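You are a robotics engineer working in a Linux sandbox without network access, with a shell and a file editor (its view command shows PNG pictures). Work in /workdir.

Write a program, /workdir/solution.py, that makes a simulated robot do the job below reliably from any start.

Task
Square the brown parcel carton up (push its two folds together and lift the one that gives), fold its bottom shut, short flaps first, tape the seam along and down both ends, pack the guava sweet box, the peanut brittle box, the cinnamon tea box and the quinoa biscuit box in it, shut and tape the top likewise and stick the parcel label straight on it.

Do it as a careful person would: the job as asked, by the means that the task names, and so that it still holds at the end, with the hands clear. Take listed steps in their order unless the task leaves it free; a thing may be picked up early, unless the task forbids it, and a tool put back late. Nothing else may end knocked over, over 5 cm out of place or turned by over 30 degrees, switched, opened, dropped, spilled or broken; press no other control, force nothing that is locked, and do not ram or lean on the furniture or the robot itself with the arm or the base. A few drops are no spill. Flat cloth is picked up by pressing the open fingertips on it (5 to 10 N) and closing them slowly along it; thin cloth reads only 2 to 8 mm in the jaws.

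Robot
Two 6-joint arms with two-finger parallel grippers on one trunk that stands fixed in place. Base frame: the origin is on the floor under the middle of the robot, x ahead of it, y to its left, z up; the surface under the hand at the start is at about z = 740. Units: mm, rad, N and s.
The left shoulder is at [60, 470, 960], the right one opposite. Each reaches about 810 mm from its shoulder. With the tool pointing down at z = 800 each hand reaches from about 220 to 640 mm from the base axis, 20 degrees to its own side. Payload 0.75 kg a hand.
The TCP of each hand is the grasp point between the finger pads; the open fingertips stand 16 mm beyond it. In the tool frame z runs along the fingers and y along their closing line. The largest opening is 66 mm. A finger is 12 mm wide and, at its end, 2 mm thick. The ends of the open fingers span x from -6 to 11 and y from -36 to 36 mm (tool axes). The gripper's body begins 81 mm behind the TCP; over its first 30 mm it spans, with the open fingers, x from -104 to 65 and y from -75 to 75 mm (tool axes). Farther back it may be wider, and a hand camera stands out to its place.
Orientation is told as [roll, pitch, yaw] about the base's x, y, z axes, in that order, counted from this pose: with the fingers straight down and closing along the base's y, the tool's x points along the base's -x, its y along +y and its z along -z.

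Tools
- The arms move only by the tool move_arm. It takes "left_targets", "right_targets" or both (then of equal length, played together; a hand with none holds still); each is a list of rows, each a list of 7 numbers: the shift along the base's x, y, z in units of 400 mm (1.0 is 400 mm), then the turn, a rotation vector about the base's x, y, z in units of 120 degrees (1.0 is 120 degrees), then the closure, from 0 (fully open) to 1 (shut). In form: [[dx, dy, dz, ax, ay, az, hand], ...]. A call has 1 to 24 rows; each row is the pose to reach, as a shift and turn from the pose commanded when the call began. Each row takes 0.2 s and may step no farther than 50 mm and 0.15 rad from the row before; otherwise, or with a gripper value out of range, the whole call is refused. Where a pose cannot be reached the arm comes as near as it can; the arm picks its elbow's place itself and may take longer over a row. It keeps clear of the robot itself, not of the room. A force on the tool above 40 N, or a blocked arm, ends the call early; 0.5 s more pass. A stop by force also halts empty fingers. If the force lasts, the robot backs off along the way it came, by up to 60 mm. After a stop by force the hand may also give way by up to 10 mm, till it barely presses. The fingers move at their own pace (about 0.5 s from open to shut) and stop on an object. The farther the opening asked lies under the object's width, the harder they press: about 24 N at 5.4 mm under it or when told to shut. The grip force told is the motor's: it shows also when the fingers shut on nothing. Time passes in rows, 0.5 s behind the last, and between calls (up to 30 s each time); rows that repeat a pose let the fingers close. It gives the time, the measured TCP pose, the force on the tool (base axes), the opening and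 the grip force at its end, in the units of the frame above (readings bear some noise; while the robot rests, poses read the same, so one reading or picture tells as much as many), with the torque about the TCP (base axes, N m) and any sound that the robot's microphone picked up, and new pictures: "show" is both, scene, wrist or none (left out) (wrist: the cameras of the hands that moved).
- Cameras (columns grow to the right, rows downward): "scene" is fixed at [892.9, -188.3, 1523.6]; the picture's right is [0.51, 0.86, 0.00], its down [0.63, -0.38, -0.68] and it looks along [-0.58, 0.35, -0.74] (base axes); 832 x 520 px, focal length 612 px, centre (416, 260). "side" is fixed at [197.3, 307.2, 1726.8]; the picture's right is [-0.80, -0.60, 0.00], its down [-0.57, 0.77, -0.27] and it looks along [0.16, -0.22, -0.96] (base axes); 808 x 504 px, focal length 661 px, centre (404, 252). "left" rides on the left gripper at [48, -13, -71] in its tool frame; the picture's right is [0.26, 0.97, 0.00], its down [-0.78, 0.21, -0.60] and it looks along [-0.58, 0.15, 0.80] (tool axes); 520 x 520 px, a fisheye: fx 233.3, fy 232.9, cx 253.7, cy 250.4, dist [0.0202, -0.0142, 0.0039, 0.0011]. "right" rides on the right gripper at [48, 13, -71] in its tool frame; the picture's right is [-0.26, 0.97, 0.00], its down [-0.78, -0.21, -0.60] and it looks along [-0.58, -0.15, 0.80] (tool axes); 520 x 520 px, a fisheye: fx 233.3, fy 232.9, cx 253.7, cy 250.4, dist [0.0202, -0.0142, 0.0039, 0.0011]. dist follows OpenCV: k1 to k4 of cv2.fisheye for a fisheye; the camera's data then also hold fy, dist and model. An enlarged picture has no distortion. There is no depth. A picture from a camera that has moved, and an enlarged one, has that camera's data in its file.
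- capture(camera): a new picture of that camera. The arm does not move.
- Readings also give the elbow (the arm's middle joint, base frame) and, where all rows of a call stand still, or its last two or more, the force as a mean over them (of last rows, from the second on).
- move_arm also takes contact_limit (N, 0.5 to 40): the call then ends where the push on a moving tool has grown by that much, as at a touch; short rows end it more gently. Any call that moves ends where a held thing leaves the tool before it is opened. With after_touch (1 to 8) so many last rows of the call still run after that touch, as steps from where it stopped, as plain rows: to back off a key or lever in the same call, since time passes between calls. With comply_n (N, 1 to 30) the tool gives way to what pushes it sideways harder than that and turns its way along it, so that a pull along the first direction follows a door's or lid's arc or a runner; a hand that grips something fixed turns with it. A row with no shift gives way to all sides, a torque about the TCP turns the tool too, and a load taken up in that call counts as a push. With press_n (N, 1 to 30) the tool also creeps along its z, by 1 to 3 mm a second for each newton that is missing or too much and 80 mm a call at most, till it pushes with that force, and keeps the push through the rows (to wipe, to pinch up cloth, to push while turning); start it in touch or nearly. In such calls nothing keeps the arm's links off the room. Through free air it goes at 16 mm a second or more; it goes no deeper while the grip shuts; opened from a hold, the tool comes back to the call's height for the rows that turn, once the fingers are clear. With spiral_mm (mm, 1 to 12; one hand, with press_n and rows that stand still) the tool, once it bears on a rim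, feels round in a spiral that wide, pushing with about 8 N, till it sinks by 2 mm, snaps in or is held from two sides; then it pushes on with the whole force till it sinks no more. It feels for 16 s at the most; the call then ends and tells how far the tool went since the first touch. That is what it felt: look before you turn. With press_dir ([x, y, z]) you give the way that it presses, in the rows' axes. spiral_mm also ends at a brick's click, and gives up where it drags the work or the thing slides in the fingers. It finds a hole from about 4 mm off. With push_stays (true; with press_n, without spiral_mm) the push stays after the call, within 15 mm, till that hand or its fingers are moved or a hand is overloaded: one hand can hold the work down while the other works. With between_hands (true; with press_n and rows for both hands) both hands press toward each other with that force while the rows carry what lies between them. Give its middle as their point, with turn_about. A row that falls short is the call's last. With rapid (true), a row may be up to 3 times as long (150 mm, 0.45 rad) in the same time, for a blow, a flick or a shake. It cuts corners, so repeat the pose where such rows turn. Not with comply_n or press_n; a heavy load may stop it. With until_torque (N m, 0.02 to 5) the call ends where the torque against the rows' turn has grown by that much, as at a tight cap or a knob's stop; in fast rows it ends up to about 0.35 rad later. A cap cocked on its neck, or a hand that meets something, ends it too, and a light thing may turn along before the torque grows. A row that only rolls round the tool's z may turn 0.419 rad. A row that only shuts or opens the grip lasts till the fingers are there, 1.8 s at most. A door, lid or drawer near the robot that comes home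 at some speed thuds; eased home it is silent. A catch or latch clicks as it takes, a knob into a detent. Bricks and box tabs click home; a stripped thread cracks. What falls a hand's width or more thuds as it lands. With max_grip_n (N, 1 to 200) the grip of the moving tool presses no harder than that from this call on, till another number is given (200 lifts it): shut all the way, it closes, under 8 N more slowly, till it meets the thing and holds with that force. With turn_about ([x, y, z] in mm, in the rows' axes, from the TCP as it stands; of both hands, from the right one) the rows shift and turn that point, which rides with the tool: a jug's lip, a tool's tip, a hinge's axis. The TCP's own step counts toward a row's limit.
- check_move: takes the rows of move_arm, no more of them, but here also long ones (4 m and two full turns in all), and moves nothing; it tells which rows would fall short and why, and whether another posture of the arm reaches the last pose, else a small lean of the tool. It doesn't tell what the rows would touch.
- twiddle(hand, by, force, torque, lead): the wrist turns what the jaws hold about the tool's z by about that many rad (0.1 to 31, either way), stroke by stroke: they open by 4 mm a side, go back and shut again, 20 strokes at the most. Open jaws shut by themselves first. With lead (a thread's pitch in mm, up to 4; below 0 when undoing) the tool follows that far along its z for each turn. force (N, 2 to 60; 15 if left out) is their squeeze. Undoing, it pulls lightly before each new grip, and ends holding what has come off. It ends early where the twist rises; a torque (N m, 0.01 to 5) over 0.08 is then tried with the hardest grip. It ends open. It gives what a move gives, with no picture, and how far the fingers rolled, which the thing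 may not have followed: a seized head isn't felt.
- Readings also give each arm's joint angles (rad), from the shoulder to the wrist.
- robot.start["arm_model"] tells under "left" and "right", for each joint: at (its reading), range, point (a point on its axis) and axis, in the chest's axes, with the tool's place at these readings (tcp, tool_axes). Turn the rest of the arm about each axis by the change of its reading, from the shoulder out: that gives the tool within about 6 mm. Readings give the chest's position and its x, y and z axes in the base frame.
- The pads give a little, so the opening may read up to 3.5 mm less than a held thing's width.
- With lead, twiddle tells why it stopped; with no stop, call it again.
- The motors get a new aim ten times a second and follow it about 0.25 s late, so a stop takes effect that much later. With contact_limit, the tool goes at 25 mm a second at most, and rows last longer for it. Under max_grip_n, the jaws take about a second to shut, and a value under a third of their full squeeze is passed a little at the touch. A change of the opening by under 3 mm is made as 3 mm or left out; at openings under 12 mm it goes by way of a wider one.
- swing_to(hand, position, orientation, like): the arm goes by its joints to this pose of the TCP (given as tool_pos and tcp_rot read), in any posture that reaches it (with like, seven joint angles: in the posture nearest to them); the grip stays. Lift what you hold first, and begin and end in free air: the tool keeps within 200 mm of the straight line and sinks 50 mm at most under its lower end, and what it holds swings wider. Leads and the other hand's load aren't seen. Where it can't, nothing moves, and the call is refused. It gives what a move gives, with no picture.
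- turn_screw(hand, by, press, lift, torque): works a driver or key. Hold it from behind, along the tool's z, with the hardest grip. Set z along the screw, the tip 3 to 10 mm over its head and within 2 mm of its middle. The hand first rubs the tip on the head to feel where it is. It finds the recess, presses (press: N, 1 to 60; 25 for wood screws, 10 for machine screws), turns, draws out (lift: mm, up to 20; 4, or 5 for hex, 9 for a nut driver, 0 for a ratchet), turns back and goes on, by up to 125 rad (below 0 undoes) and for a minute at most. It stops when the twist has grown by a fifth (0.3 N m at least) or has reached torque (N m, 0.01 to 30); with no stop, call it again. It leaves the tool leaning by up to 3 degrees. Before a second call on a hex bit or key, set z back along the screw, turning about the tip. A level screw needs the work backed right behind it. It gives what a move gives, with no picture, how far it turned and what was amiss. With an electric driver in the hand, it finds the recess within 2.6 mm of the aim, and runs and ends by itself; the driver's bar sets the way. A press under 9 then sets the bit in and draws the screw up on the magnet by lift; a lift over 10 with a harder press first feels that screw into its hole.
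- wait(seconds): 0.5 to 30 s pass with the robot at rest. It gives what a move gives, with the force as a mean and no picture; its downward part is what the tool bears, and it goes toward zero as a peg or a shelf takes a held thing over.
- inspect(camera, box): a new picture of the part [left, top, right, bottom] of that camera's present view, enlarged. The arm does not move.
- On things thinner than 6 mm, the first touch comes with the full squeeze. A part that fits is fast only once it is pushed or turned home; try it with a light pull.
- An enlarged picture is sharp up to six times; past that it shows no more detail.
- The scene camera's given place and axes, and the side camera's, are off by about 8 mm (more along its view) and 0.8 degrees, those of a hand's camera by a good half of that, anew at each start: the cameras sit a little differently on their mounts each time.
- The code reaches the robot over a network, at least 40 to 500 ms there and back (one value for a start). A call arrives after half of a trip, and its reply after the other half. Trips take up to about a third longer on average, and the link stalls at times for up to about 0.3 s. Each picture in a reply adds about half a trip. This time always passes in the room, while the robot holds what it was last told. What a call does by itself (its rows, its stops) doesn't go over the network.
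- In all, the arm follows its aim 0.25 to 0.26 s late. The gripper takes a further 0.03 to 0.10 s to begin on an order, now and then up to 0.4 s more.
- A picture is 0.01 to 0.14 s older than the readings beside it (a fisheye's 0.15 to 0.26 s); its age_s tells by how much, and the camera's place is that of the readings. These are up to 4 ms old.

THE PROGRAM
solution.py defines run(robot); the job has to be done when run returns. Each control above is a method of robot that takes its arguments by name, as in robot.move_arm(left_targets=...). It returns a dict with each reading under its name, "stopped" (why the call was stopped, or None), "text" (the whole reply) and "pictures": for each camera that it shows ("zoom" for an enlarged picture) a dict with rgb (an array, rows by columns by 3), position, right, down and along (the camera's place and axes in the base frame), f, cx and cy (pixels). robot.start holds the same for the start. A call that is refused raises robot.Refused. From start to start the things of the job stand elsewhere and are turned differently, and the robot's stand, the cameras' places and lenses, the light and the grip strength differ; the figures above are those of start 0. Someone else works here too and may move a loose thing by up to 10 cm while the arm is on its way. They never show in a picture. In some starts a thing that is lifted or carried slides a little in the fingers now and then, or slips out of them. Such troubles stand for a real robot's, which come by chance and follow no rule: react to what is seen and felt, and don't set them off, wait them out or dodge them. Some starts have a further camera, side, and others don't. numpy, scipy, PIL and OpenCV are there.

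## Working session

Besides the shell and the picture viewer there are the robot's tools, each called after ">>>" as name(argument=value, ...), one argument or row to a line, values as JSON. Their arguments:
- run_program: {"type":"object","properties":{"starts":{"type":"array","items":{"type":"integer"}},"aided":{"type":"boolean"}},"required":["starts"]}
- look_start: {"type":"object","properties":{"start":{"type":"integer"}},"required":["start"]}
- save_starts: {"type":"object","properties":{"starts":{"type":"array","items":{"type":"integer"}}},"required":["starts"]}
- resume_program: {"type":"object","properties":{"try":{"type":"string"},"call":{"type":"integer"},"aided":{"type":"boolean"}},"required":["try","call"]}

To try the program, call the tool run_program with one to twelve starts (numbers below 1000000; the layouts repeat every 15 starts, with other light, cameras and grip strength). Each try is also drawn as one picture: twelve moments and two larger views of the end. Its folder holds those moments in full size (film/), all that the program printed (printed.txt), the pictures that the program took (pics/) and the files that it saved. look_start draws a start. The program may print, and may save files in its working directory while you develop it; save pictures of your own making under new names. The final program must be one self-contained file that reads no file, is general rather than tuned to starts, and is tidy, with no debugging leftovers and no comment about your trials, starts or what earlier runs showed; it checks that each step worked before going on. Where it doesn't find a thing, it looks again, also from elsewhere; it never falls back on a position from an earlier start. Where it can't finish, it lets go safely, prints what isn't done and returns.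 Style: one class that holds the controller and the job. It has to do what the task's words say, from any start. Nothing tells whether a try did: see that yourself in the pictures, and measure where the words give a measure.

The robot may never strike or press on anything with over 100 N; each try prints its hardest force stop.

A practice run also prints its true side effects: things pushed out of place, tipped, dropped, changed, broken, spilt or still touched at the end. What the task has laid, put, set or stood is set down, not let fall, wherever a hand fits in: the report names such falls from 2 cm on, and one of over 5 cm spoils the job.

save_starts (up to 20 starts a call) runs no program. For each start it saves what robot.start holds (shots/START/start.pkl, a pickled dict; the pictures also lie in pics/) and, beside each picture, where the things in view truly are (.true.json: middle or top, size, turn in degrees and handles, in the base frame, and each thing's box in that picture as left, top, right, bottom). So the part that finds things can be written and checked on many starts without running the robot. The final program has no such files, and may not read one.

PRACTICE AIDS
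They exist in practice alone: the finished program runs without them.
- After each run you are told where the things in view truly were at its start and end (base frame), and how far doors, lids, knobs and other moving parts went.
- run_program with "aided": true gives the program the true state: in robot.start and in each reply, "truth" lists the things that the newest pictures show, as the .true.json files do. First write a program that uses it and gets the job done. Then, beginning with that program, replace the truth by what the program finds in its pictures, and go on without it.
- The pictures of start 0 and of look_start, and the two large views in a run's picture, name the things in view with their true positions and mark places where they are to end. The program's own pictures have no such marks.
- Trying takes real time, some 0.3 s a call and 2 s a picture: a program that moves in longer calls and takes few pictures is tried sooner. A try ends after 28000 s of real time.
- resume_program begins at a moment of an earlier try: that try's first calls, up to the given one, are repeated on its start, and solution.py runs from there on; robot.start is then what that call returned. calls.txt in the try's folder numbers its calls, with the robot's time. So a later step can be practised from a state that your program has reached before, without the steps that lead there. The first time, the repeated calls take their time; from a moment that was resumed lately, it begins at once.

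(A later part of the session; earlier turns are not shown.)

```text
truly, at the start (base frame, mm): brown parcel carton middle [411.0, 283.0, 742.0], turned -56.0 degrees; guava sweet box middle [348.0, -59.0, 768.0], turned -92.0 degrees; brown parcel carton inside top [374.0, 258.0, 818.0], turned -56.0 degrees; peanut brittle box middle [344.0, -171.0, 766.0], turned -92.0 degrees; cinnamon tea box middle [434.0, -62.0, 769.0], turned -92.0 degrees; quinoa biscuit box middle [430.0, -174.0, 767.0], turned -92.0 degrees; parcel label middle [548.0, -21.0, 815.0], turned -96.0 degrees; brown parcel carton left bottom flap middle [321.0, 265.0, 748.0], turned to 0.0 degrees (shut 90.0, open 0.0); brown parcel carton left wall middle [391.0, 312.0, 748.0], turned to 2.0 degrees (shut 90.0, open 0.0); brown parcel carton front bottom flap middle [337.0, 233.0, 742.0], turned to 0.0 degrees (shut 90.0, open 0.0); brown parcel carton left top flap middle [462.0, 359.0, 748.0], turned to 0.0 degrees (shut 90.0, open 0.0); brown parcel carton front top flap middle [485.0, 332.0, 742.0], turned to 0.0 degrees (shut 90.0, open 0.0); brown parcel carton back bottom flap middle [420.0, 109.0, 751.0], turned to 0.0 degrees (shut 90.0, open 0.0); brown parcel carton back wall middle [494.0, 158.0, 751.0], turned to 178.0 degrees (shut 90.0, open 0.0); brown parcel carton back top flap middle [568.0, 207.0, 751.0], turned to 0.0 degrees (shut 90.0, open 0.0); goods board middle [389.0, -116.0, 744.0], turned -92.0 degrees
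truly, at the end (base frame, mm): brown parcel carton middle [488.0, 242.0, 792.0], turned -103.0 degrees; brown parcel carton inside top [413.0, 260.0, 748.0], turned -103.0 degrees; peanut brittle box middle [441.0, 196.0, 765.0], turned 83.0 degrees; cinnamon tea box middle [388.0, 328.0, 767.0], turned -101.0 degrees; quinoa biscuit box middle [359.0, 215.0, 765.0], turned 74.0 degrees; parcel label middle [387.0, 265.0, 845.0], turned -14.0 degrees; brown parcel carton left top flap middle [430.0, 329.0, 839.0], turned to 90.0 degrees (shut 90.0, open 0.0); brown parcel carton back top flap middle [375.0, 264.0, 843.0], turned to 90.3 degrees (shut 90.0, open 0.0); brown parcel carton front top flap middle [451.0, 251.0, 843.0], turned to 90.2 degrees (shut 90.0, open 0.0); brown parcel carton back wall middle [337.0, 273.0, 792.0], turned to 91.6 degrees (shut 90.0, open 0.0); brown parcel carton left wall middle [438.0, 367.0, 792.0], turned to 88.4 degrees (shut 90.0, open 0.0); brown parcel carton right top flap middle [395.0, 186.0, 839.0], turned to 90.0 degrees (shut 90.0, open 0.0); brown parcel carton left bottom flap middle [430.0, 329.0, 745.0], turned to 89.7 degrees (shut 90.0, open 0.0); brown parcel carton back bottom flap middle [375.0, 264.0, 742.0], turned to 90.0 degrees (shut 90.0, open 0.0); brown parcel carton right wall middle [387.0, 149.0, 792.0], turned to 88.4 degrees (shut 90.0, open 0.0); brown parcel carton front bottom flap middle [451.0, 251.0, 742.0], turned to 90.0 degrees (shut 90.0, open 0.0)
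truly, parts that move: brown parcel carton left bottom flap turns from 90 (shut) to 0 (open) degrees: 0 at the start, -0.1 to 141.1 on the way, 89.7 at the end; brown parcel carton left wall turns from 90 (shut) to 0 (open) degrees: 2 at the start, 2 to 135 on the way, 88.4 at the end; brown parcel carton front bottom flap turns from 90 (shut) to 0 (open) degrees: 0 at the start, -0.3 to 90.3 on the way, 90 at the end; brown parcel carton left top flap turns from 90 (shut) to 0 (open) degrees: 0 at the start, -0.6 to 132.6 on the way, 90 at the end; brown parcel carton front top flap turns from 90 (shut) to 0 (open) degrees: 0 at the start, -4.5 to 90.3 on the way, 90.2 at the end; brown parcel carton back bottom flap turns from 90 (shut) to 0 (open) degrees: 0 at the start, -4.5 to 90.3 on the way, 90 at the end; brown parcel carton back wall turns from 90 (shut) to 0 (open) degrees: 178 at the start, 45 to 178 on the way, 91.6 at the end; brown parcel carton back top flap turns from 90 (shut) to 0 (open) degrees: 0 at the start, -1.5 to 90.3 on the way, 90.3 at the end
 616 TROUBLE a move was cut short (out of reach) [('tape', 1555), ('tape_right', 1608), ('move', 494)]
 775 END stage 24 t=2079

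start 76: the program ran to its end; ended at 1624 s after 589 calls; force stops 0; side effects: none; picture: runs/092_start76/film.png
truly, at the start (base frame, mm): brown parcel carton middle [450.0, 357.0, 742.0], turned -91.0 degrees; guava sweet box middle [366.0, 4.0, 768.0], turned -104.0 degrees; brown parcel carton inside top [406.0, 357.0, 818.0], turned -91.0 degrees; peanut brittle box middle [340.0, -105.0, 766.0], turned -104.0 degrees; cinnamon tea box middle [450.0, -17.0, 769.0], turned -104.0 degrees; quinoa biscuit box middle [424.0, -125.0, 767.0], turned -104.0 degrees; parcel label middle [562.0, 6.0, 815.0], turned -102.0 degrees; brown parcel carton left bottom flap middle [366.0, 393.0, 748.0], turned to 0.0 degrees (shut 90.0, open 0.0); brown parcel carton left wall middle [451.0, 392.0, 748.0], turned to 2.0 degrees (shut 90.0, open 0.0); goods board middle [395.0, -61.0, 744.0], turned -104.0 degrees; brown parcel carton front bottom flap middle [361.0, 358.0, 742.0], turned to 0.0 degrees (shut 90.0, open 0.0); brown parcel carton left top flap middle [536.0, 391.0, 748.0], turned to 0.0 degrees (shut 90.0, open 0.0); brown parcel carton front top flap middle [539.0, 356.0, 742.0], turned to 0.0 degrees (shut 90.0, open 0.0); brown parcel carton back bottom flap middle [360.0, 208.0, 751.0], turned to 0.0 degrees (shut 90.0, open 0.0); red tape gun middle [476.0, 631.0, 769.0], turned 8.0 degrees; brown parcel carton back wall middle [449.0, 207.0, 751.0], turned to 178.0 degrees (shut 90.0, open 0.0)
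truly, at the end (base frame, mm): brown parcel carton middle [350.0, 272.0, 866.0], turned -102.0 degrees; guava sweet box middle [366.0, 4.0, 768.0], turned -104.0 degrees; brown parcel carton inside top [425.0, 255.0, 911.0], turned -102.0 degrees; peanut brittle box middle [340.0, -105.0, 766.0], turned -104.0 degrees; cinnamon tea box middle [450.0, -17.0, 769.0], turned -104.0 degrees; quinoa biscuit box middle [424.0, -125.0, 767.0], turned -104.0 degrees; parcel label middle [562.0, 6.0, 815.0], turned -102.0 degrees; brown parcel carton front bottom flap middle [380.0, 265.0, 940.0], turned to 52.5 degrees (shut 90.0, open 0.0); brown parcel carton left bottom flap middle [442.0, 329.0, 916.0], turned to 86.1 degrees (shut 90.0, open 0.0); brown parcel carton left wall middle [450.0, 366.0, 866.0], turned to 91.3 degrees (shut 90.0, open 0.0); brown parcel carton back bottom flap middle [490.0, 245.0, 954.0], turned to 17.0 degrees (shut 90.0, open 0.0); brown parcel carton right bottom flap middle [409.0, 185.0, 914.0], turned to 88.1 degrees (shut 90.0, open 0.0); brown parcel carton back wall middle [501.0, 242.0, 866.0], turned to 88.7 degrees (shut 90.0, open 0.0); brown parcel carton front top flap middle [355.0, 271.0, 778.0], turned to 6.4 degrees (shut 90.0, open 0.0); brown parcel carton left top flap middle [450.0, 366.0, 781.0], turned to 0.0 degrees (shut 90.0, open 0.0); brown parcel carton right wall middle [402.0, 148.0, 866.0], turned to 91.3 degrees (shut 90.0, open 0.0)
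truly, parts that move: brown parcel carton left bottom flap turns from 90 (shut) to 0 (open) degrees: 0 at the start, 0 to 140.5 on the way, 86.1 at the end; brown parcel carton left wall turns from 90 (shut) to 0 (open) degrees: 2 at the start, 2 to 135 on the way, 91.3 at the end; brown parcel carton front bottom flap turns from 90 (shut) to 0 (open) degrees: 0 at the start, -1 to 90.4 on the way, 52.5 at the end; brown parcel carton left top flap turns from 90 (shut) to 0 (open) degrees: 0 at the start, 0 to 0 on the way, 0 at the end; brown parcel carton front top flap turns from 90 (shut) to 0 (open) degrees: 0 at the start, 0 to 15 on the way, 6.4 at the end; brown parcel carton back bottom flap turns from 90 (shut) to 0 (open) degrees: 0 at the start, -4.1 to 39.7 on the way, 17 at the end; brown parcel carton back wall turns from 90 (shut) to 0 (open) degrees: 178 at the start, 45 to 178 on the way, 88.7 at the end; brown parcel carton back top flap turns from 90 (shut) to 0 (open) degrees: 0 at the start, -8.3 to 1 on the way, -0 at the end
 583 FAILED tape the bottom it does not come out right
 589 END stage 7 t=1624

start 77: the program ran to its end; ended at 1755 s after 733 calls; force stops 0; side effects: none; picture: runs/092_start77/film.png
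truly, at the start (base frame, mm): brown parcel carton middle [387.0, 307.0, 742.0], turned -94.0 degrees; guava sweet box middle [353.0, -47.0, 768.0], turned -91.0 degrees; brown parcel carton inside top [342.0, 310.0, 818.0], turned -94.0 degrees; peanut brittle box middle [352.0, -159.0, 766.0], turned -91.0 degrees; cinnamon tea box middle [439.0, -48.0, 769.0], turned -91.0 degrees; quinoa biscuit box middle [438.0, -160.0, 767.0], turned -91.0 degrees; parcel label middle [536.0, -28.0, 815.0], turned -91.0 degrees; brown parcel carton left top flap middle [474.0, 337.0, 748.0], turned to 0.0 degrees (shut 90.0, open 0.0); brown parcel carton left wall middle [389.0, 342.0, 748.0], turned to 2.0 degrees (shut 90.0, open 0.0); brown parcel carton front top flap middle [476.0, 302.0, 742.0], turned to 0.0 degrees (shut 90.0, open 0.0); goods board middle [395.0, -103.0, 744.0], turned -91.0 degrees; brown parcel carton left bottom flap middle [304.0, 348.0, 748.0], turned to 0.0 degrees (shut 90.0, open 0.0); brown parcel carton right bottom flap middle [291.0, 128.0, 744.0], turned to -0.0 degrees (shut 90.0, open 0.0); brown parcel carton front bottom flap middle [298.0, 313.0, 742.0], turned to 0.0 degrees (shut 90.0, open 0.0); brown parcel carton back wall middle [378.0, 158.0, 751.0], turned to 178.0 degrees (shut 90.0, open 0.0); label feeder middle [562.0, -28.0, 777.0], turned -91.0 degrees
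truly, at the end (base frame, mm): brown parcel carton middle [491.0, 244.0, 792.0], turned -101.0 degrees; guava sweet box middle [468.0, 309.0, 766.0], turned 73.0 degrees; brown parcel carton inside top [416.0, 259.0, 748.0], turned -101.0 degrees; peanut brittle box middle [444.0, 195.0, 765.0], turned 83.0 degrees; cinnamon tea box middle [387.0, 325.0, 767.0], turned -96.0 degrees; quinoa biscuit box middle [359.0, 209.0, 765.0], turned -103.0 degrees; parcel label middle [385.0, 265.0, 845.0], turned -10.0 degrees; brown parcel carton left top flap middle [431.0, 329.0, 839.0], turned to 90.0 degrees (shut 90.0, open 0.0); brown parcel carton back top flap middle [377.0, 263.0, 843.0], turned to 90.3 degrees (shut 90.0, open 0.0); brown parcel carton front top flap middle [453.0, 251.0, 843.0], turned to 90.2 degrees (shut 90.0, open 0.0); brown parcel carton back wall middle [340.0, 271.0, 792.0], turned to 91.3 degrees (shut 90.0, open 0.0); brown parcel carton left wall middle [437.0, 367.0, 792.0], turned to 88.7 degrees (shut 90.0, open 0.0); brown parcel carton right top flap middle [400.0, 185.0, 839.0], turned to 90.0 degrees (shut 90.0, open 0.0); brown parcel carton left bottom flap middle [431.0, 329.0, 745.0], turned to 89.7 degrees (shut 90.0, open 0.0); brown parcel carton back bottom flap middle [377.0, 263.0, 742.0], turned to 90.0 degrees (shut 90.0, open 0.0); brown parcel carton right wall middle [393.0, 148.0, 792.0], turned to 88.7 degrees (shut 90.0, open 0.0)
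truly, parts that move: brown parcel carton left top flap turns from 90 (shut) to 0 (open) degrees: 0 at the start, -0.4 to 132.4 on the way, 90 at the end; brown parcel carton left wall turns from 90 (shut) to 0 (open) degrees: 2 at the start, 2 to 135 on the way, 88.7 at the end; brown parcel carton front top flap turns from 90 (shut) to 0 (open) degrees: 0 at the start, -3.2 to 90.3 on the way, 90.2 at the end; brown parcel carton left bottom flap turns from 90 (shut) to 0 (open) degrees: 0 at the start, 0 to 139.6 on the way, 89.7 at the end; brown parcel carton right bottom flap turns from 90 (shut) to 0 (open) degrees: -0 at the start, -0 to 141.9 on the way, 89.7 at the end; brown parcel carton front bottom flap turns from 90 (shut) to 0 (open) degrees: 0 at the start, -1.4 to 90.3 on the way, 90 at the end; brown parcel carton back wall turns from 90 (shut) to 0 (open) degrees: 178 at the start, 45 to 178 on the way, 91.3 at the end; brown parcel carton back bottom flap turns from 90 (shut) to 0 (open) degrees: 0 at the start, -5.7 to 90.3 on the way, 90 at the end
 670 TROUBLE the label seems to have moved [('take_label', 108), ('take_label', 1787), ('confirm', 995)]
 733 END stage 24 t=1755

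start 78: the program ran to its end; ended at 1755 s after 769 calls; force stops 0; side effects: none; picture: runs/092_start78/film.png
truly, at the start (base frame, mm): guava sweet box middle [401.0, -147.0, 768.0], turned -88.0 degrees; brown parcel carton inside top [451.0, 257.0, 818.0], turned -102.0 degrees; peanut brittle box middle [405.0, -259.0, 766.0], turned -88.0 degrees; cinnamon tea box middle [487.0, -143.0, 769.0], turned -88.0 degrees; quinoa biscuit box middle [491.0, -255.0, 767.0], turned -88.0 degrees; parcel label middle [618.0, -75.0, 815.0], turned -117.0 degrees; goods board middle [446.0, -201.0, 744.0], turned -88.0 degrees; brown parcel carton back bottom flap middle [376.0, 120.0, 751.0], turned to 0.0 degrees (shut 90.0, open 0.0); brown parcel carton right bottom flap middle [373.0, 85.0, 744.0], turned to -0.0 degrees (shut 90.0, open 0.0); brown parcel carton back wall middle [463.0, 101.0, 751.0], turned to 178.0 degrees (shut 90.0, open 0.0); brown parcel carton front bottom flap middle [408.0, 267.0, 742.0], turned to 0.0 degrees (shut 90.0, open 0.0); brown parcel carton left bottom flap middle [419.0, 300.0, 748.0], turned to 0.0 degrees (shut 90.0, open 0.0); brown parcel carton left wall middle [502.0, 282.0, 748.0], turned to 2.0 degrees (shut 90.0, open 0.0); brown parcel carton back top flap middle [550.0, 83.0, 751.0], turned to 0.0 degrees (shut 90.0, open 0.0); label feeder middle [641.0, -86.0, 777.0], turned -117.0 degrees; brown parcel carton front top flap middle [582.0, 229.0, 742.0], turned to 0.0 degrees (shut 90.0, open 0.0)
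truly, at the end (base frame, mm): brown parcel carton middle [486.0, 238.0, 792.0], turned -105.0 degrees; guava sweet box middle [464.0, 294.0, 766.0], turned 71.0 degrees; brown parcel carton inside top [412.0, 258.0, 748.0], turned -105.0 degrees; peanut brittle box middle [439.0, 196.0, 765.0], turned -100.0 degrees; cinnamon tea box middle [382.0, 319.0, 767.0], turned 76.0 degrees; quinoa biscuit box middle [357.0, 212.0, 765.0], turned -105.0 degrees; parcel label middle [376.0, 255.0, 845.0], turned 165.0 degrees; brown parcel carton back top flap middle [374.0, 264.0, 843.0], turned to 90.3 degrees (shut 90.0, open 0.0); brown parcel carton left top flap middle [431.0, 327.0, 839.0], turned to 89.9 degrees (shut 90.0, open 0.0); brown parcel carton front top flap middle [449.0, 248.0, 843.0], turned to 90.2 degrees (shut 90.0, open 0.0); brown parcel carton back wall middle [337.0, 274.0, 792.0], turned to 91.3 degrees (shut 90.0, open 0.0); brown parcel carton left wall middle [440.0, 364.0, 792.0], turned to 88.7 degrees (shut 90.0, open 0.0); brown parcel carton right top flap middle [392.0, 185.0, 839.0], turned to 89.9 degrees (shut 90.0, open 0.0); brown parcel carton left bottom flap middle [431.0, 327.0, 745.0], turned to 89.7 degrees (shut 90.0, open 0.0); brown parcel carton back bottom flap middle [374.0, 264.0, 742.0], turned to 90.0 degrees (shut 90.0, open 0.0); brown parcel carton right wall middle [383.0, 148.0, 792.0], turned to 88.7 degrees (shut 90.0, open 0.0)
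truly, parts that move: brown parcel carton back bottom flap turns from 90 (shut) to 0 (open) degrees: 0 at the start, -4 to 90.3 on the way, 90 at the end; brown parcel carton right bottom flap turns from 90 (shut) to 0 (open) degrees: -0 at the start, -0 to 142.5 on the way, 89.7 at the end; brown parcel carton back wall turns from 90 (shut) to 0 (open) degrees: 178 at the start, 45 to 178 on the way, 91.3 at the end; brown parcel carton front bottom flap turns from 90 (shut) to 0 (open) degrees: 0 at the start, -0.7 to 90.3 on the way, 90 at the end; brown parcel carton left bottom flap turns from 90 (shut) to 0 (open) degrees: 0 at the start, 0 to 142.1 on the way, 89.7 at the end; brown parcel carton left wall turns from 90 (shut) to 0 (open) degrees: 2 at the start, 2 to 135 on the way, 88.7 at the end; brown parcel carton back top flap turns from 90 (shut) to 0 (open) degrees: 0 at the start, -1.5 to 90.3 on the way, 90.3 at the end; brown parcel carton front top flap turns from 90 (shut) to 0 (open) degrees: 0 at the start, -3.8 to 90.3 on the way, 90.2 at the end
 591 TROUBLE the gun seems to have moved [('tape', 1552), ('take_gun', 1502), ('confirm', 995)]
 700 TROUBLE the label seems to have moved [('take_label', 108), ('take_label', 1787), ('confirm', 995)]
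 769 END stage 24 t=1755
```

```bash
cd /workdir; sed -n '/== 3 /,$p' runs/092_start76/log.txt | cut -c1-200 | head -60
```

```text
 124 == 3 fold the bottom's short flaps t=367/556
 128   loca carton 0 [421.2 260.8 -12.2] moved [ 0.8 -0.2 -0.1] err [ 3.9 -0.4 -0.7] q63 wall 84/84 b:0,-0,0,0 t:?,0,0,?
 142   loca carton 1 [420.8 260.8 -11.2] moved [-0.5  0.   1. ] err [ 1.5  0.8 -0.8] q74 wall 88/88 b:48,50,0,0 t:?,0,1,?
 142 == 4 crease the bottom's left flap t=422/609
 146   loca carton 0 [421.  260.8 -11.5] moved [ 0.2  0.  -0.2] err [ 1.7  0.8 -1. ] q74 wall 88/88 b:48,50,0,0 t:?,0,1,?
 153 == 5 crease the bottom's right flap t=450/638
 158   loca carton 0 [426.  267.   -9.5] moved [5.  6.2 2. ] err [ 2.5 -0.5 -0.7] q73 wall 88/88 b:75,50,0,0 t:?,0,1,?
 165 == 6 fold the bottom's long flaps t=483/673
 170   loca carton 0 [424.5 262.8  -9.9] moved [-1.5 -4.2 -0.4] err [ 2.2 -0.  -1.1] q74 wall 87/87 b:75,76,0,0 t:?,0,0,?
 215   loca carton None [424.5 262.8  -9.9] moved [0. 0. 0.] err [ 56.7 -13.3  -3.9] q45 wall 88/88 b:88,86,50,19 t:?,1,8,?
 219   loca carton 3 [371.  278.8  -6.5] moved [-53.5  16.    3.4] err [ 3.2  2.7 -0.5] q68 wall 88/88 b:88,86,50,19 t:?,1,?,?
 219 == 7 tape the bottom t=613/847
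 223   loca carton 1 [372.5 277.   -7. ] moved [ 1.5 -1.8 -0.5] err [ 4.7  1.  -1. ] q70 wall 88/88 b:88,86,50,19 t:?,1,8,?
 225   loca gun 0 [389.2 603.    7.5] moved [-3.  0.  0.] err [-3.5  0.9 -0.5] q86 
 227   lie right [389.2 603.    7.5] ([386.0, 602.0, 769.0], [476.0, 631.0, 769.0], 8.0, 0)
 227   shift [372.5 277.   -7. ] [415. 258. -12.] near 50
 241   loca carton 1 [415.8 257.5 -12.2] moved [ 0.8 -0.5 -0.2] err [ 4.8  1.  -1.1] q73 wall 88/88 b:88,86,49,19 t:?,1,6,?
 243   loca gun 0 [391.2 603.    7.5] moved [2. 0. 0.] err [-1.5  0.9 -0.5] q92 
 245   lie right [391.2 603.    7.5] ([386.0, 602.0, 769.0], [476.0, 631.0, 769.0], 8.0, 0)
 248   conf gun 0 [387.5 602.    7.5] moved [-3.8 -1.   0. ] err [-5.2 -0.1 -0.5] q89 
 254   hold [-0.5  0.  53.5  0.6] 26861 handle [-6.  -0.6  5.3] centre [ 1.2 -0.8  2.9]
 260   hold [ 0.  -1.2 54.2  0.2] 27776 handle [-5.7 -0.5  2.4] centre [ 1.4 -0.   2.7]
 262 wall [411.9 257.7 -10.6] wall ?/88 b:90,90,90,18 t:?,1,9,?  l [ 19.7 298.7   1.7] r [ -0.7 -57.8   4.1]
 262     [337. 274. 916.] [487. 241. 917.] [337. 274. 815.] handle [-4.8  0.9  2.8] centre [ 1.8 -1.   3.1]
 264 wall [411.2 257.4 -10.7] wall ?/88 b:90,90,90,18 t:?,1,9,?  l [ 19.2 296.5  52.5] r [ -0.6 -57.    4. ]
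 264     [336. 274. 916.] [486. 241. 917.] [337. 274. 815.] handle [-5.5  2.8  3.1] centre [ 1.6 -1.4  3.4]
 267   hold [ 1.5 -1.5 54.2 -2.2] 28935 handle [-5.7  0.3  3. ] centre [1.8 0.7 2.8]
 278   hold [ 4.  -3.  53.1  0.1] 24426 handle [-2.1  1.8  1.5] centre [4.8 2.1 0.7]
 305   loca carton 1 [429.  260.2  -9.8] moved [13.2  2.8  2.5] err [ 6.7 -1.2  0.3] q57 wall 92/92 b:86,88,53,18 t:?,1,6,?
 307   loca gun 0 [391.  604.    6.1] moved [-0.2  1.  -1.4] err [-3.2  0.4 -0.9] q88 
 309   lie right [391.  604.    6.1] ([387.0, 603.0, 769.0], [478.0, 631.0, 769.0], 7.0, 0)
 312   conf gun 0 [389.5 604.    7.1] moved [-1.5  0.   1. ] err [-4.7  0.4  0.1] q89 
 318   hold [ 1.5 -1.5 54.9  0.4] 27518 handle [-3.2 -0.3  1.8] centre [ 3.5 -0.4  1.6]
 324   hold [ 0.  -1.6 55.   0.4] 28218 handle [-4.4 -0.1  2.2] centre [ 2.6 -0.1  2.8]
 326 wall [425.5 260.  -10.5] wall ?/91 b:90,90,90,17 t:?,1,10,?  l [  6.4 300.6   0.4] r [ -2.8 -55.2   4. ]
 326     [349. 272. 916.] [501. 248. 917.] [350. 272. 815.] handle [-4.2  0.6  1.6] centre [ 2.8 -0.8  2.7]
 328 wall [425.5 258.9 -11. ] wall ?/91 b:90,90,90,17 t:?,1,11,?  l [  2.9 298.   50.5] r [ -2.8 -54.2   4.2]
 328     [349. 272. 916.] [501. 246. 917.] [350. 272. 815.] handle [-5.7  2.   2.2] centre [ 2.6 -1.6  2.9]
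 331   hold [ 1.5 -1.9 55.  -2.4] 29221 handle [-4.5  0.4  1.7] centre [2.8 1.  1.8]
 342   hold [ 3.8 -2.4 51.   0.2] 23058 handle [-1.4  1.5  0.6] centre [4.9 0.8 0.1]
 369   loca carton 1 [446.2 256.8 -10.1] moved [17.2 -3.5 -0.4] err [ 7.4 -2.2  0.5] q54 wall 92/92 b:86,88,53,17 t:?,1,6,?
 371   loca gun 0 [390.2 604.    6.8] moved [-1.   1.  -0.8] err [-4.   0.4 -0.2] q84 
 373   lie right [390.2 604.    6.8] ([388.0, 603.0, 769.0], [478.0, 631.0, 769.0], 7.0, 0)
 373   shift [446.2 256.8 -10.1] [415. 258. -12.] near 50
 387   loca carton 1 [431.8 255.2 -12.5] moved [16.8 -2.8 -0.5] err [ 6.  -0.7  0.1] q63 wall 91/91 b:86,88,52,17 t:?,1,7,?
 389   loca gun 0 [393.2 604.    6.2] moved [ 3.   0.  -0.5] err [-1.   0.4 -0.8] q91 
 391   lie right [393.2 604.    6.2] ([388.0, 603.0, 769.0], [478.0, 631.0, 769.0], 7.0, 0)
 394   conf gun 0 [390.  603.    6.9] moved [-3.2 -1.   0.6] err [-4.2 -0.6 -0.1] q90 
 400   hold [ 1.  -0.5 54.5  0.5] 28340 handle [-5.3 -0.7  2.9] centre [ 2.  -0.9  2.3]
 406   hold [ 1.  -1.  54.5  0.4] 28170 handle [-4.8 -0.   2.7] centre [2.8 0.3 2.7]
 408 wall [427.8 256.5 -12. ] wall ?/91 b:90,90,90,17 t:?,1,9,?  l [ 12.7 298.7   0.8] r [  1.9 -58.6   4.2]
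 408     [352. 271. 916.] [503. 242. 917.] [353. 271. 815.] handle [-4.6  0.7  2.5] centre [ 3.  -1.1  2.3]
 410 wall [428.1 255.  -13. ] wall ?/91 b:90,90,90,17 t:?,1,10,?  l [  7.1 296.6  50.5] r [  1.2 -56.8   4.1]
 410     [353. 271. 916.] [503. 239. 917.] [353. 271. 815.] handle [-5.4  2.7  2.7] centre [ 2.9 -1.5  2.8]
 413   hold [ 1.8 -1.2 54.9 -2.1] 27885 handle [-5.7  0.1  2.5] centre [1.9 0.4 2.9]
 424   hold [ 4.5 -2.9 54.9 -0.1] 25314 handle [-2.7  1.7  0.7] centre [4.2 2.2 0.8]
 451   loca carton 1 [448.  254.  -11.8] moved [16.2 -1.2  0.8] err [ 6.4 -1.2  0.3] q55 wall 92/92 b:86,88,53,17 t:?,1,6,?
 453   loca gun 0 [391.2 605.    6.5] moved [ 0.  2. -1.] err [-3.5  0.9  0.5] q86 
 455   lie right [391.2 605.    6.5] ([388.0, 603.0, 769.0], [479.0, 630.0, 769.0], 6.0, 0)
 455   shift [448.  254.  -11.8] [415. 258. -12.] near 50
```

View /workdir/runs/092_start76/film.png

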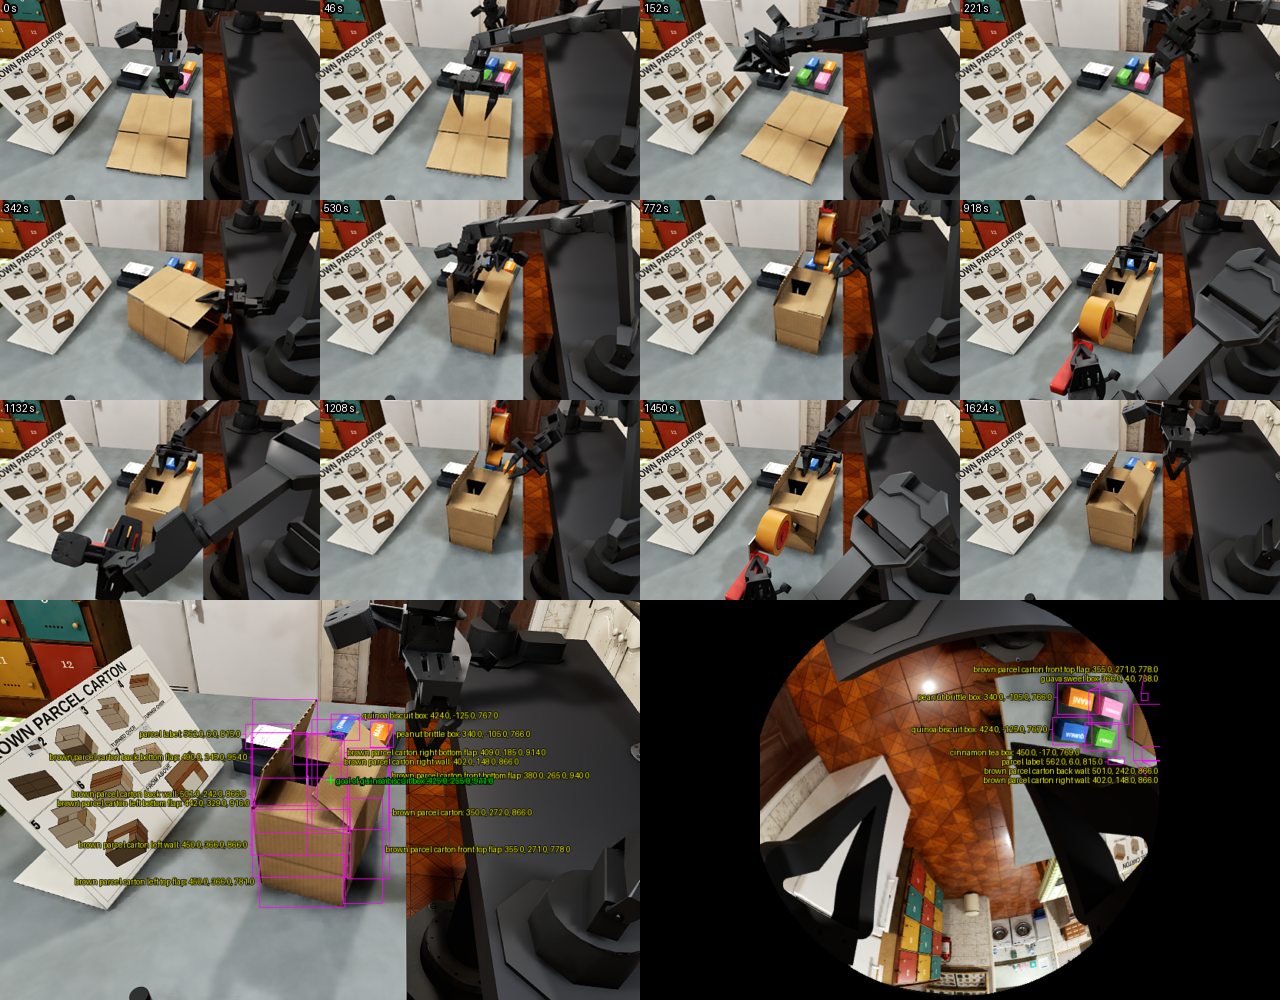

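```bash
cd /workdir; awk '$1>=171 && $1<=212' runs/092_start76/moves.txt | cut -c1-230; echo; grep -n "== 6" -A3 runs/092_start77/log.txt | cut -c1-150
```

```text
171 travel 714 | l [ 38.9  -0.2 109.2] lag [ 0.7 -0.3  0.5] F [-6.2  1.6 -3. ] w 65.9 
172 travel 714 | r [ -93.5 -158.7  103.7] lag [-0.8  0.7  0.4] F [0.2 0.6 2.5] w 36.7 
173 travel 714 | r [ -77.  -148.9   71.1] lag [ 0.1 -0.4  0.5] F [-0.7  0.9  2. ] w 36.7 
174 fold_long 1350 | l [43.2  0.4 25.1] lag [-1.1  0.4  1.2] F [0.5 0.3 2.7] w 65.9 
175 fold_long 1351 | l [ 44.3   0.6 -21.3] lag [-2.6  0.6 -5.3] F [ 0.3 -0.5  1.8] w 64.0 
176 fold_long 1352 | r [-75.5 -81.   55.9] lag [ 1.4 -1.   0. ] F [-0.2 -5.9  1.4] w 36.7 
177 grasp 1848 | r [-76.4 -80.   55.8] lag [ 0.6 -0.  -0.2] F [-0.5 -2.1  1.7] w 2.4 
178 push_flap 1321 | l [ 43.7   0.7 -22.3] lag [-3.1  0.6 -6.3] F [-1.  -0.3  2.6] w 64.5 | r [-76.5 -80.1  55.4] lag [ 0.5 -0.1 -0.5] F [ 0.5 -0.2 12.8] w 2.4 
179 push_flap 1321 | l [ 43.8   0.3 -22.4] lag [-3.   0.2 -6.4] F [ 1.3 -0.4  3.2] w 64.5 | r [-66.6 -80.1  54.7] lag [ 0.6 -0.1 -0.4] F [-5.5 -2.5 14.7] w 2.4 
180 push_flap 1321 | l [ 44.    0.3 -22.4] lag [-2.8  0.2 -6.4] F [ 1.5 -0.4  2.8] w 64.5 | r [-57.7 -79.9  52.2] lag [ 0.1  0.1 -0.4] F [-5.1 -0.4 13.4] w 2.4 
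181 push_flap 1321 | l [ 44.    0.2 -22.4] lag [-2.8  0.1 -6.4] F [-0.1 -0.4  2.7] w 64.5 | r [-48.8 -79.6  48.4] lag [0.1 0.4 0. ] F [-3.  -3.3 11.7] w 2.4 
182 push_flap 1321 | l [ 44.   -0.1 -22.4] lag [-2.9 -0.2 -6.4] F [-0.9 -1.3  4.4] w 64.5 | r [-38.  -79.8  40.4] lag [-0.5  0.2  0.7] F [-1.9 -0.1  9.6] w 2.4 
183 push_flap 1321 | l [ 44.   -0.4 -22.4] lag [-2.8 -0.5 -6.4] F [-0.1  0.2  4.4] w 64.8 | r [-28.9 -79.4  29.2] lag [-0.4  0.6  1.1] F [-0.9 -3.   8.5] w 2.7 
184 push_flap 1321 | l [ 43.5  -1.8 -22.3] lag [-3.4 -2.  -6.3] F [-0.1 -0.5  4.2] w 64.5 | r [-24.8 -79.5  17.9] lag [-1.1  0.5  0.6] F [-0.7  0.6  8.8] w 2.7 
185 fold_long 1357 | l [ 43.7  -0.4 -22.2] lag [-3.1 -0.4 -6.2] F [-1.  -1.1 -0.5] w 46.4 
186 fold_long 1358 | l [ 38.   -0.1 107.4] lag [-0.3 -0.2 -1.3] F [ 1.5 -0.6 -3.6] w 46.7 
187 travel 714 | l [ 92.5 -35.3 104.6] lag [-0.5 -0.3  0.6] F [-9.5  1.1 -3.4] w 0.0 
188 fold_long 1360 | l [ 86.5 -34.4  61. ] lag [ 0.5  0.6 -1. ] F [12.5 -2.4  0.6] w 0.0 
189 push_flap 1321 | l [ 80.2 -34.2  59.8] lag [ 0.2  0.7 -2.2] F [12.5 -1.7  0.5] w 0.0 | r [-24.3 -79.2  16.6] lag [-0.6  0.8 -0.6] F [-4.2 -3.2  8.4] w 2.4 
190 push_flap 1321 | l [ 68.6 -33.9  58.4] lag [-0.7  1.  -2.2] F [14.6 -1.3  1.8] w 0.0 | r [-24.5 -79.3  15.6] lag [-0.7  0.7 -1.6] F [-3.8  2.5  8.2] w 2.7 
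191 push_flap 1321 | l [ 59.2 -33.   56.5] lag [-0.1  1.9 -0.9] F [14.5 -1.6  3.6] w 0.0 | r [-26.8 -78.7  15.2] lag [-3.   1.3 -2. ] F [-5.7  1.7  7.8] w 2.7 
192 push_flap 1321 | l [ 50.8 -32.5  52.7] lag [0.1 2.5 1. ] F [12.1 -0.1  5.2] w 0.0 | r [-27.  -78.4  15.2] lag [-3.2  1.6 -2. ] F [-5.7  1.5  7.7] w 2.7 
193 push_flap 1321 | l [ 41.7 -31.6  42. ] lag [2.  3.3 0.3] F [12.5 -1.3  4.8] w 0.0 | r [-32.6 -76.7  15.1] lag [-8.7  3.3 -2.1] F [-6.3  0.5  7.1] w 2.4 
194 push_flap 1321 | l [ 36.6 -30.9  31.9] lag [3.8 4.  2.9] F [13.4  0.2  5.7] w 0.0 | r [-42.7 -74.4  14.8] lag [-18.5   5.6  -2.5] F [-3.7  4.   6.9] w 2.4 
195 push_flap 1321 | l [ 34.9 -30.9  21.3] lag [5.9 4.1 5.4] F [13.5 -0.8  5.9] w 0.0 | r [-53.2 -72.1  12.6] lag [-28.8   7.9  -4.6] F [-2.6  5.2  6. ] w 2.4 
196 push_flap 1321 | l [ 39.3 -27.    9.3] lag [10.6  8.2  6.4] F [11.8 -0.3 11.3] w 0.0 | r [-57.8 -71.7  11.8] lag [-33.2   8.4  -5.3] F [-4.2  2.2  7.4] w 2.4 
197 fold_long 1362 | l [ 36.2 -25.5   1.9] lag [ 7.8  9.7 -1. ] F [11.7  0.1 14.6] w 0.0 | r [-78.9 -72.1  40.7] lag [-35.5   7.9  -3.3] F [-3.1  6.8 -2.4] w 2.4 
198 release 1858 | r [-50.5 -77.8  43.9] lag [-7.9  2.2 -0.2] F [ 1.9  7.7 -2.2] w 26.7 
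199 fold_long 1364 | r [ -33.3 -147.9   53.8] lag [ 0.3  0.5 -1.8] F [ 3.4  8.1 -2.3] w 26.5 
200 travel 714 | r [-139.9 -140.4   52. ] lag [ 0.1  0.4 -1.4] F [ 0.3  0.6 -2.7] w 0.0 
201 travel 714 | r [-152.9 -142.    58.6] lag [-0.4 -0.4 -2.1] F [ 0.2  1.1 -2.5] w 0.0 
202 travel 714 | r [-120.8 -121.7  148.7] lag [ 0.3  0.5 -0.8] F [-0.   3.  -2.5] w 0.0 
203 travel 714 | r [-84.1 -61.5  76.7] lag [-0.7  0.5  0.3] F [-0.4 -8.2  1.2] w 0.0 
204 fold_long 1366 | r [-55.  -62.4  57.8] lag [-0.7 -0.5  2.6] F [-1.3 -0.4  2.6] w 0.0 
205 push_flap 1321 | l [ 31.  -26.4   1.3] lag [ 2.8  8.6 -1.6] F [ 1.9  1.9 14.3] w 0.0 | r [-27.3 -68.3  34.7] lag [13.4 -6.  -8.1] F [-1.5 -4.5  2.2] w 0.0 
206 push_flap 1321 | l [ 31.  -26.3   1.2] lag [ 2.8  8.7 -1.7] F [ 2.5  3.4 15.7] w 0.0 | r [-22.4 -66.7  27.8] lag [11.  -4.5 -2.9] F [-1.3  0.2  4.4] w 0.0 
207 push_flap 1321 | l [ 30.2 -26.7   1.5] lag [ 2.1  8.3 -1.4] F [-1.5  3.  13.7] w 0.0 | r [-19.2 -66.   15.5] lag [ 9.6 -3.8 -2.4] F [-0.3 -2.8  4.9] w 0.0 
208 push_flap 1321 | l [ 30.2 -26.6   1.4] lag [ 2.1  8.4 -1.5] F [-1.8  3.9 13.6] w 0.0 | r [-17.8 -65.    5.3] lag [10.  -2.9  0.3] F [1.1 0.2 4.9] w 0.0 
209 fold_long 1368 | l [ 30.2 -26.8   1.4] lag [ 2.1  8.2 -1.5] F [-2.4  3.3  9.1] w 0.0 | r [-18.4 -65.3   0.4] lag [ 9.4 -3.2 -4.5] F [ 0.7 -1.   9. ] w 0.0 
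210 fold_long 1369 | l [ 60.4 -35.5  81.9] lag [-0.3 -0.6 -0.8] F [-7.1 -0.2 -2.1] w 0.0 | r [-60.4 -62.   79.4] lag [ 0.3 -0.  -3.3] F [ 0.4  1.1 -4.2] w 0.0 
211 travel 714 | l [-61.9  23.4 186.1] lag [ 0.7  0.3 -0.2] F [ 4.3 -0.3  3.2] w 65.9 
212 travel 714 | r [ -52.8 -120.   112.3] lag [ 0.1  1.  -0.4] F [ 1.9 10.4  1. ] w 65.9 

31: 150 == 6 fold the bottom's long flaps t=376/563
32- 155   loca carton 0 [421.2 268.2  -7.9] moved [-3.  -3.8  1. ] err [ 1.3  0.7 -0.2] q59 wall 87/87 b:74,84,0,0 t:?,-0,1,?
33- 155   shift [421.2 268.2  -7.9] [415. 258. -12.] near 0
34- 166   loca carton 0 [416.8 259.2 -11. ] moved [1.8 1.2 1. ] err [ 0.5  0.3 -0.6] q59 wall 87/87 b:74,82,-0,0 t:?,-0,1,?
```

```bash
cd /workdir; cat > t72.py <<'E'
import glob,re,sys
for d in sorted(sum((glob.glob(f'runs/{r}_start*') for r in sys.argv[1:]),[])):
    L=[l for l in open(d+'/moves.txt') if 'push_flap' in l]
    seqs=[];last=-9
    for l in L:
        n=int(l.split()[0]); lags=[list(map(float,x.split())) for x in re.findall(r'lag \[([^\]]*)\]',l)]
        if n!=last+1: seqs.append([])
        last=n; seqs[-1].append(lags)
    for s in seqs:
        if len(s)==8: print(d[5:],'R',*('%5.1f'%x[1][0] for x in s),' L',*('%4.0f'%x[0][0] for x in s),' Lz',*('%3.0f'%x[0][2] for x in s), ' Rz',*('%3.0f'%x[1][2] for x in s[::3]))
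E
python3 t72.py 092 085
```

```text
085_start54 R   1.3   1.2   0.2  -0.1  -0.1   0.2   0.8   2.7  L    2   -0   -2   -2   -1   -1   -2   -2  Lz  -2  -2  -2  -1   0   3   3   2  Rz  -2  -4  -4
085_start54 R   0.6   0.9   0.9   1.0   1.0   1.2   1.3   1.4  L    0    0    1    0    0    0   -1   -2  Lz  -2  -2  -1   0   0   4  -1   2  Rz  -2  -3  -3
085_start55 R   2.4   2.4   1.9   1.7   1.4   1.4   2.5   4.9  L    0   -1   -0   -1    0   -0   -0    1  Lz  -2  -2  -2  -0  -1   3   4   6  Rz  -2  -2  -3
085_start55 R   0.9   1.0   1.1   1.1   1.1   1.2   1.3   1.3  L   -1   -1   -1   -1   -0   -0   -1   -3  Lz  -1  -1  -1   0   1   4   1   0  Rz  -1  -2  -2
085_start56 R   1.7   1.8  -0.1  -0.3  -1.1  -1.0  -0.5   1.5  L   -0   -0   -0    1    1    1    1    1  Lz  -2  -2  -1   1  -0   4   5   5  Rz  -2  -3  -3
085_start56 R   1.6   1.7   1.7   1.7   1.7   1.7   1.7   1.8  L    1   -0   -0    0    2    1    1   -0  Lz  -1  -1  -0   1   2   5   1   2  Rz  -1  -1  -1
085_start57 R  -1.5  -1.9  -4.1  -4.1  -6.0  -5.4  -3.3  -1.7  L    1    0    1    0    2    1    1    2  Lz  -2  -2  -1   0   2   4   6   7  Rz  -1  -1  -2
085_start57 R  -0.1  -0.1  -0.0  -0.1  -0.1   0.1   0.0   0.0  L   -0   -1   -1   -1   -0   -1   -1   -2  Lz  -1  -1  -2  -1   1   1  -0   2  Rz  -1  -1  -1
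085_start58 R  -3.2  -3.1  -3.1  -3.0  -4.2  -4.2  -3.9  -2.7  L   -1   -1   -1    0    1   -0    1   -0  Lz  -2  -2  -1  -0   1   4   6   0  Rz  -2  -3  -2
085_start58 R  -2.3  -2.2  -2.2  -2.2  -2.3  -2.2  -2.2  -2.2  L   -1   -1   -2   -0    0   -0   -1   -2  Lz  -2  -1  -0   0   1   4   1   0  Rz  -1  -1  -1
085_start59 R   0.3   0.6  -0.1  -0.1  -0.3  -0.1   0.8   2.2  L    0   -0   -0    0    1    0    0   -0  Lz  -2  -1  -0   1   0   4   4   1  Rz  -2  -3  -3
085_start59 R  -0.3  -0.3  -0.3  -0.3  -0.3  -0.2  -0.2  -0.2  L    1   -1   -1   -1    0   -0   -1   -2  Lz  -2  -2  -2   0   1   4   0   1  Rz  -1  -1  -1
085_start60 R  -0.7  -0.9  -2.7  -2.7  -4.1  -3.2  -1.0  -0.1  L   -0   -1   -0    2    1    1    2    2  Lz  -2  -2  -1   1   1   3   6   6  Rz   0  -1  -1
085_start60 R  -1.0  -0.9  -0.9  -0.9  -1.0  -0.9  -0.9  -0.9  L    0   -2   -2   -0    0   -1   -2   -2  Lz  -2  -2  -2  -0   1   3   2   1  Rz  -2  -2  -2
085_start61 R   1.4   1.4   0.8   0.2  -2.2  -2.1  -1.8   0.8  L    0    0    0    1    2    1    1    1  Lz  -2  -1  -0  -0  -1   4   5   2  Rz  -1  -3  -3
085_start61 R  -1.7  -1.6  -1.6  -1.6  -1.5  -1.5  -1.5  -1.5  L   -2   -3   -3   -2   -1   -1   -1   -2  Lz  -2  -2  -2  -1   1   3   1   1  Rz  -3  -3  -3
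085_start62 R  -2.5  -2.4  -2.7  -2.8  -5.0  -4.6  -2.0  -0.5  L    0   -0   -1    1    2    1    1    1  Lz  -1  -1  -0   2   1   4   4   3  Rz  -1  -2  -2
085_start62 R   2.2   2.2   2.3   2.3   2.3   2.4   2.3   2.3  L    1   -1   -1   -0    1   -0   -1   -2  Lz  -1  -1  -1   1   1   4   0   1  Rz  -1  -1  -1
085_start63 R  -1.4  -1.3  -1.4  -1.4  -1.4  -1.3  -0.6   0.4  L    0    1   -1    0   -0   -0   -0   -1  Lz  -1  -1  -1   0  -0   3   4   1  Rz  -1  -1  -1
085_start63 R  -2.8  -2.9  -2.9  -2.8  -2.8  -2.8  -2.7  -2.7  L    2   -1   -1   -1   -0   -2   -2   -3  Lz  -2  -2  -1   0   0   2   0   0  Rz  -1  -1  -1
085_start64 R  -0.6  -0.9  -0.8  -0.7  -0.6  -0.6  -0.3   0.8  L    1   -1   -2   -1   -1   -1   -2   -2  Lz  -1  -1  -1  -0  -2   2   2   1  Rz  -2  -3  -3
085_start64 R  -1.0  -1.1  -1.0  -0.9  -0.9  -0.6  -0.6  -0.5  L   -2   -1   -2   -2   -1   -1   -3   -4  Lz  -1  -1  -1   0  -0   2  -0   1  Rz  -2  -3  -3
085_start65 R  -0.3  -0.4  -1.5  -1.5  -1.5  -1.3  -0.6   2.0  L    0    0    1    1    1    0   -1   -0  Lz  -3  -3  -3  -1   0   3   3   1  Rz  -1  -2  -2
085_start65 R  -1.1  -1.2  -1.1  -1.3  -1.2  -1.1  -1.0  -1.1  L   -1   -0   -2   -1    0   -0   -2   -2  Lz  -2  -2  -2  -1   0   3   0   0  Rz  -0   0  -0
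092_start67 R   0.1   0.3  -1.9  -2.4  -8.1  -8.0  -7.1  -4.2  L   -1   -1   -1   -1    1    1   -0   -1  Lz  -3  -2  -1   2  -0   5   6   2  Rz  -1  -2  -2
092_start67 R  -1.1  -1.1  -1.1  -1.1  -1.0  -0.9  -0.9  -0.8  L   -0   -1   -2   -0   -0    0   -1   -2  Lz  -2  -1  -1  -0   0   4   0   1  Rz   0   0   0
092_start68 R  -0.7  -0.9  -2.7  -3.0  -4.7  -4.3  -2.3  -0.6  L    0    0    0    0    1   -0    0    1  Lz  -1  -1  -0   1   1   3   5   4  Rz  -1  -2  -2
092_start68 R   0.8   0.8   0.8   0.9   0.9   1.0   1.0   1.1  L    0   -0   -0    0    1   -0   -1   -1  Lz  -1  -1  -1   1   1   3   1   1  Rz  -2  -2  -2
092_start69 R  -3.3  -2.7  -2.9  -2.7  -2.7  -2.3  -0.9  -0.0  L    0   -1   -1   -0    1   -1   -0   -1  Lz  -2  -2  -1   1   1   2   4   2  Rz  -1  -3  -2
092_start69 R  -1.6  -1.6  -1.5  -1.5  -1.5  -1.3  -1.2  -1.2  L   -1   -1   -1   -1    0    0   -2   -3  Lz  -2  -2  -2  -0  -0   4  -2   2  Rz  -2  -2  -2
092_start70 R   2.0   1.6   1.5   1.9   1.7   2.0   2.4   4.1  L   -0   -1   -1    1    0    0    0    0  Lz  -2  -2  -2  -0  -0   3   4   6  Rz  -1  -2  -2
092_start70 R  -1.1  -0.9  -0.8  -0.9  -0.9  -0.8  -0.9  -0.9  L   -1   -1   -2   -1   -0    0   -2   -2  Lz  -1  -1  -1   1   2   5  -0   1  Rz  -1  -1  -1
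092_start71 R  -0.6  -0.3  -2.1  -2.2  -7.4  -7.4  -4.6  -2.0  L   -0    0    1    1    2    1    2    2  Lz  -2  -2  -0   2   1   5   6   4  Rz  -1  -2  -3
092_start71 R   3.6   3.7   3.7   3.7   3.6   3.6   3.7   4.1  L    0   -1   -0   -0    0    0   -1   -1  Lz  -1  -0   0   1   1   4  -0   7  Rz  -2  -2  -2
092_start72 R   1.7   1.8   1.8   1.9   1.9   2.0   2.9   4.0  L    1    0   -1    0    1   -0    0   -1  Lz  -1  -1  -1   0   0   2   4   2  Rz  -2  -3  -4
092_start72 R  -0.2  -0.1  -0.1  -0.0   0.0   0.0   0.0   0.0  L    1   -0   -1   -1    0   -0   -2   -2  Lz  -0  -0  -0   1   1   3   1   2  Rz  -2  -2  -2
092_start73 R  -2.1  -1.8  -1.4  -1.2  -1.5  -1.4  -0.5   0.5  L    0    1   -0    0    1   -0   -0   -1  Lz  -2  -1  -1   0  -0   3   4   0  Rz  -1  -2  -2
092_start73 R  -4.8  -4.6  -4.6  -4.7  -4.7  -4.6  -4.7  -4.6  L   -1   -1   -1   -1   -0   -1   -3   -2  Lz  -2  -2  -2  -0   1   3  -0   0  Rz  -1  -1  -1
092_start74 R  -0.7  -0.9  -3.5  -3.5  -8.2  -8.7  -6.1  -2.8  L    0   -1   -2   -1    0   -0    0    2  Lz  -2  -2  -1   1   1   4   6   7  Rz  -1  -2  -2
092_start74 R   1.2   1.3   1.4   1.5   1.7   1.6   1.7   1.8  L   -1   -2   -2   -2   -1   -1   -2   -3  Lz  -1  -0   0   1   2   6   0   1  Rz  -1  -2  -2
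092_start75 R   2.0   1.8   1.4   1.4   1.2   1.8   3.1   5.2  L   -1   -2   -1   -1   -1   -2   -1   -1  Lz  -3  -3  -2  -1   0   2   4   1  Rz  -2  -3  -3
092_start75 R   0.6   0.6   0.6   0.6   0.6   0.6   0.7   0.7  L   -1   -1   -1   -0    0   -1   -2   -3  Lz  -2  -2  -2  -0   1   3   1   0  Rz  -2  -2  -2
092_start76 R  -0.6  -0.7  -3.0  -3.2  -8.7 -18.5 -28.8 -33.2  L    0   -1   -0    0    2    4    6   11  Lz  -2  -2  -1   1   0   3   5   6  Rz  -1  -2  -5
092_start77 R   2.7   2.9   1.7   1.7   0.2   0.3   0.7   2.7  L   -0   -1   -1    1    1    0    1   -0  Lz  -2  -2  -1   0   1   5   7   1  Rz  -0  -1  -2
092_start77 R   3.3   3.3   3.4   3.4   3.4   3.5   3.4   3.4  L    0   -0   -1   -0    1    1    0   -1  Lz  -2  -1  -1   0   1   4   0   1  Rz  -2  -2  -2
092_start78 R   0.6   0.6   0.3   0.2   0.2  -0.1   0.7   1.3  L   -0    0   -1   -1   -0   -1   -1   -2  Lz  -2  -2  -2  -1  -0   2   4   2  Rz  -2  -3  -3
092_start78 R  -0.8  -0.7  -0.5  -0.3  -0.3  -0.2  -0.2   0.1  L    1   -0   -0   -0    0   -1   -2   -2  Lz  -0  -1  -1  -0  -0   2  -1   2  Rz  -2  -3  -3
```

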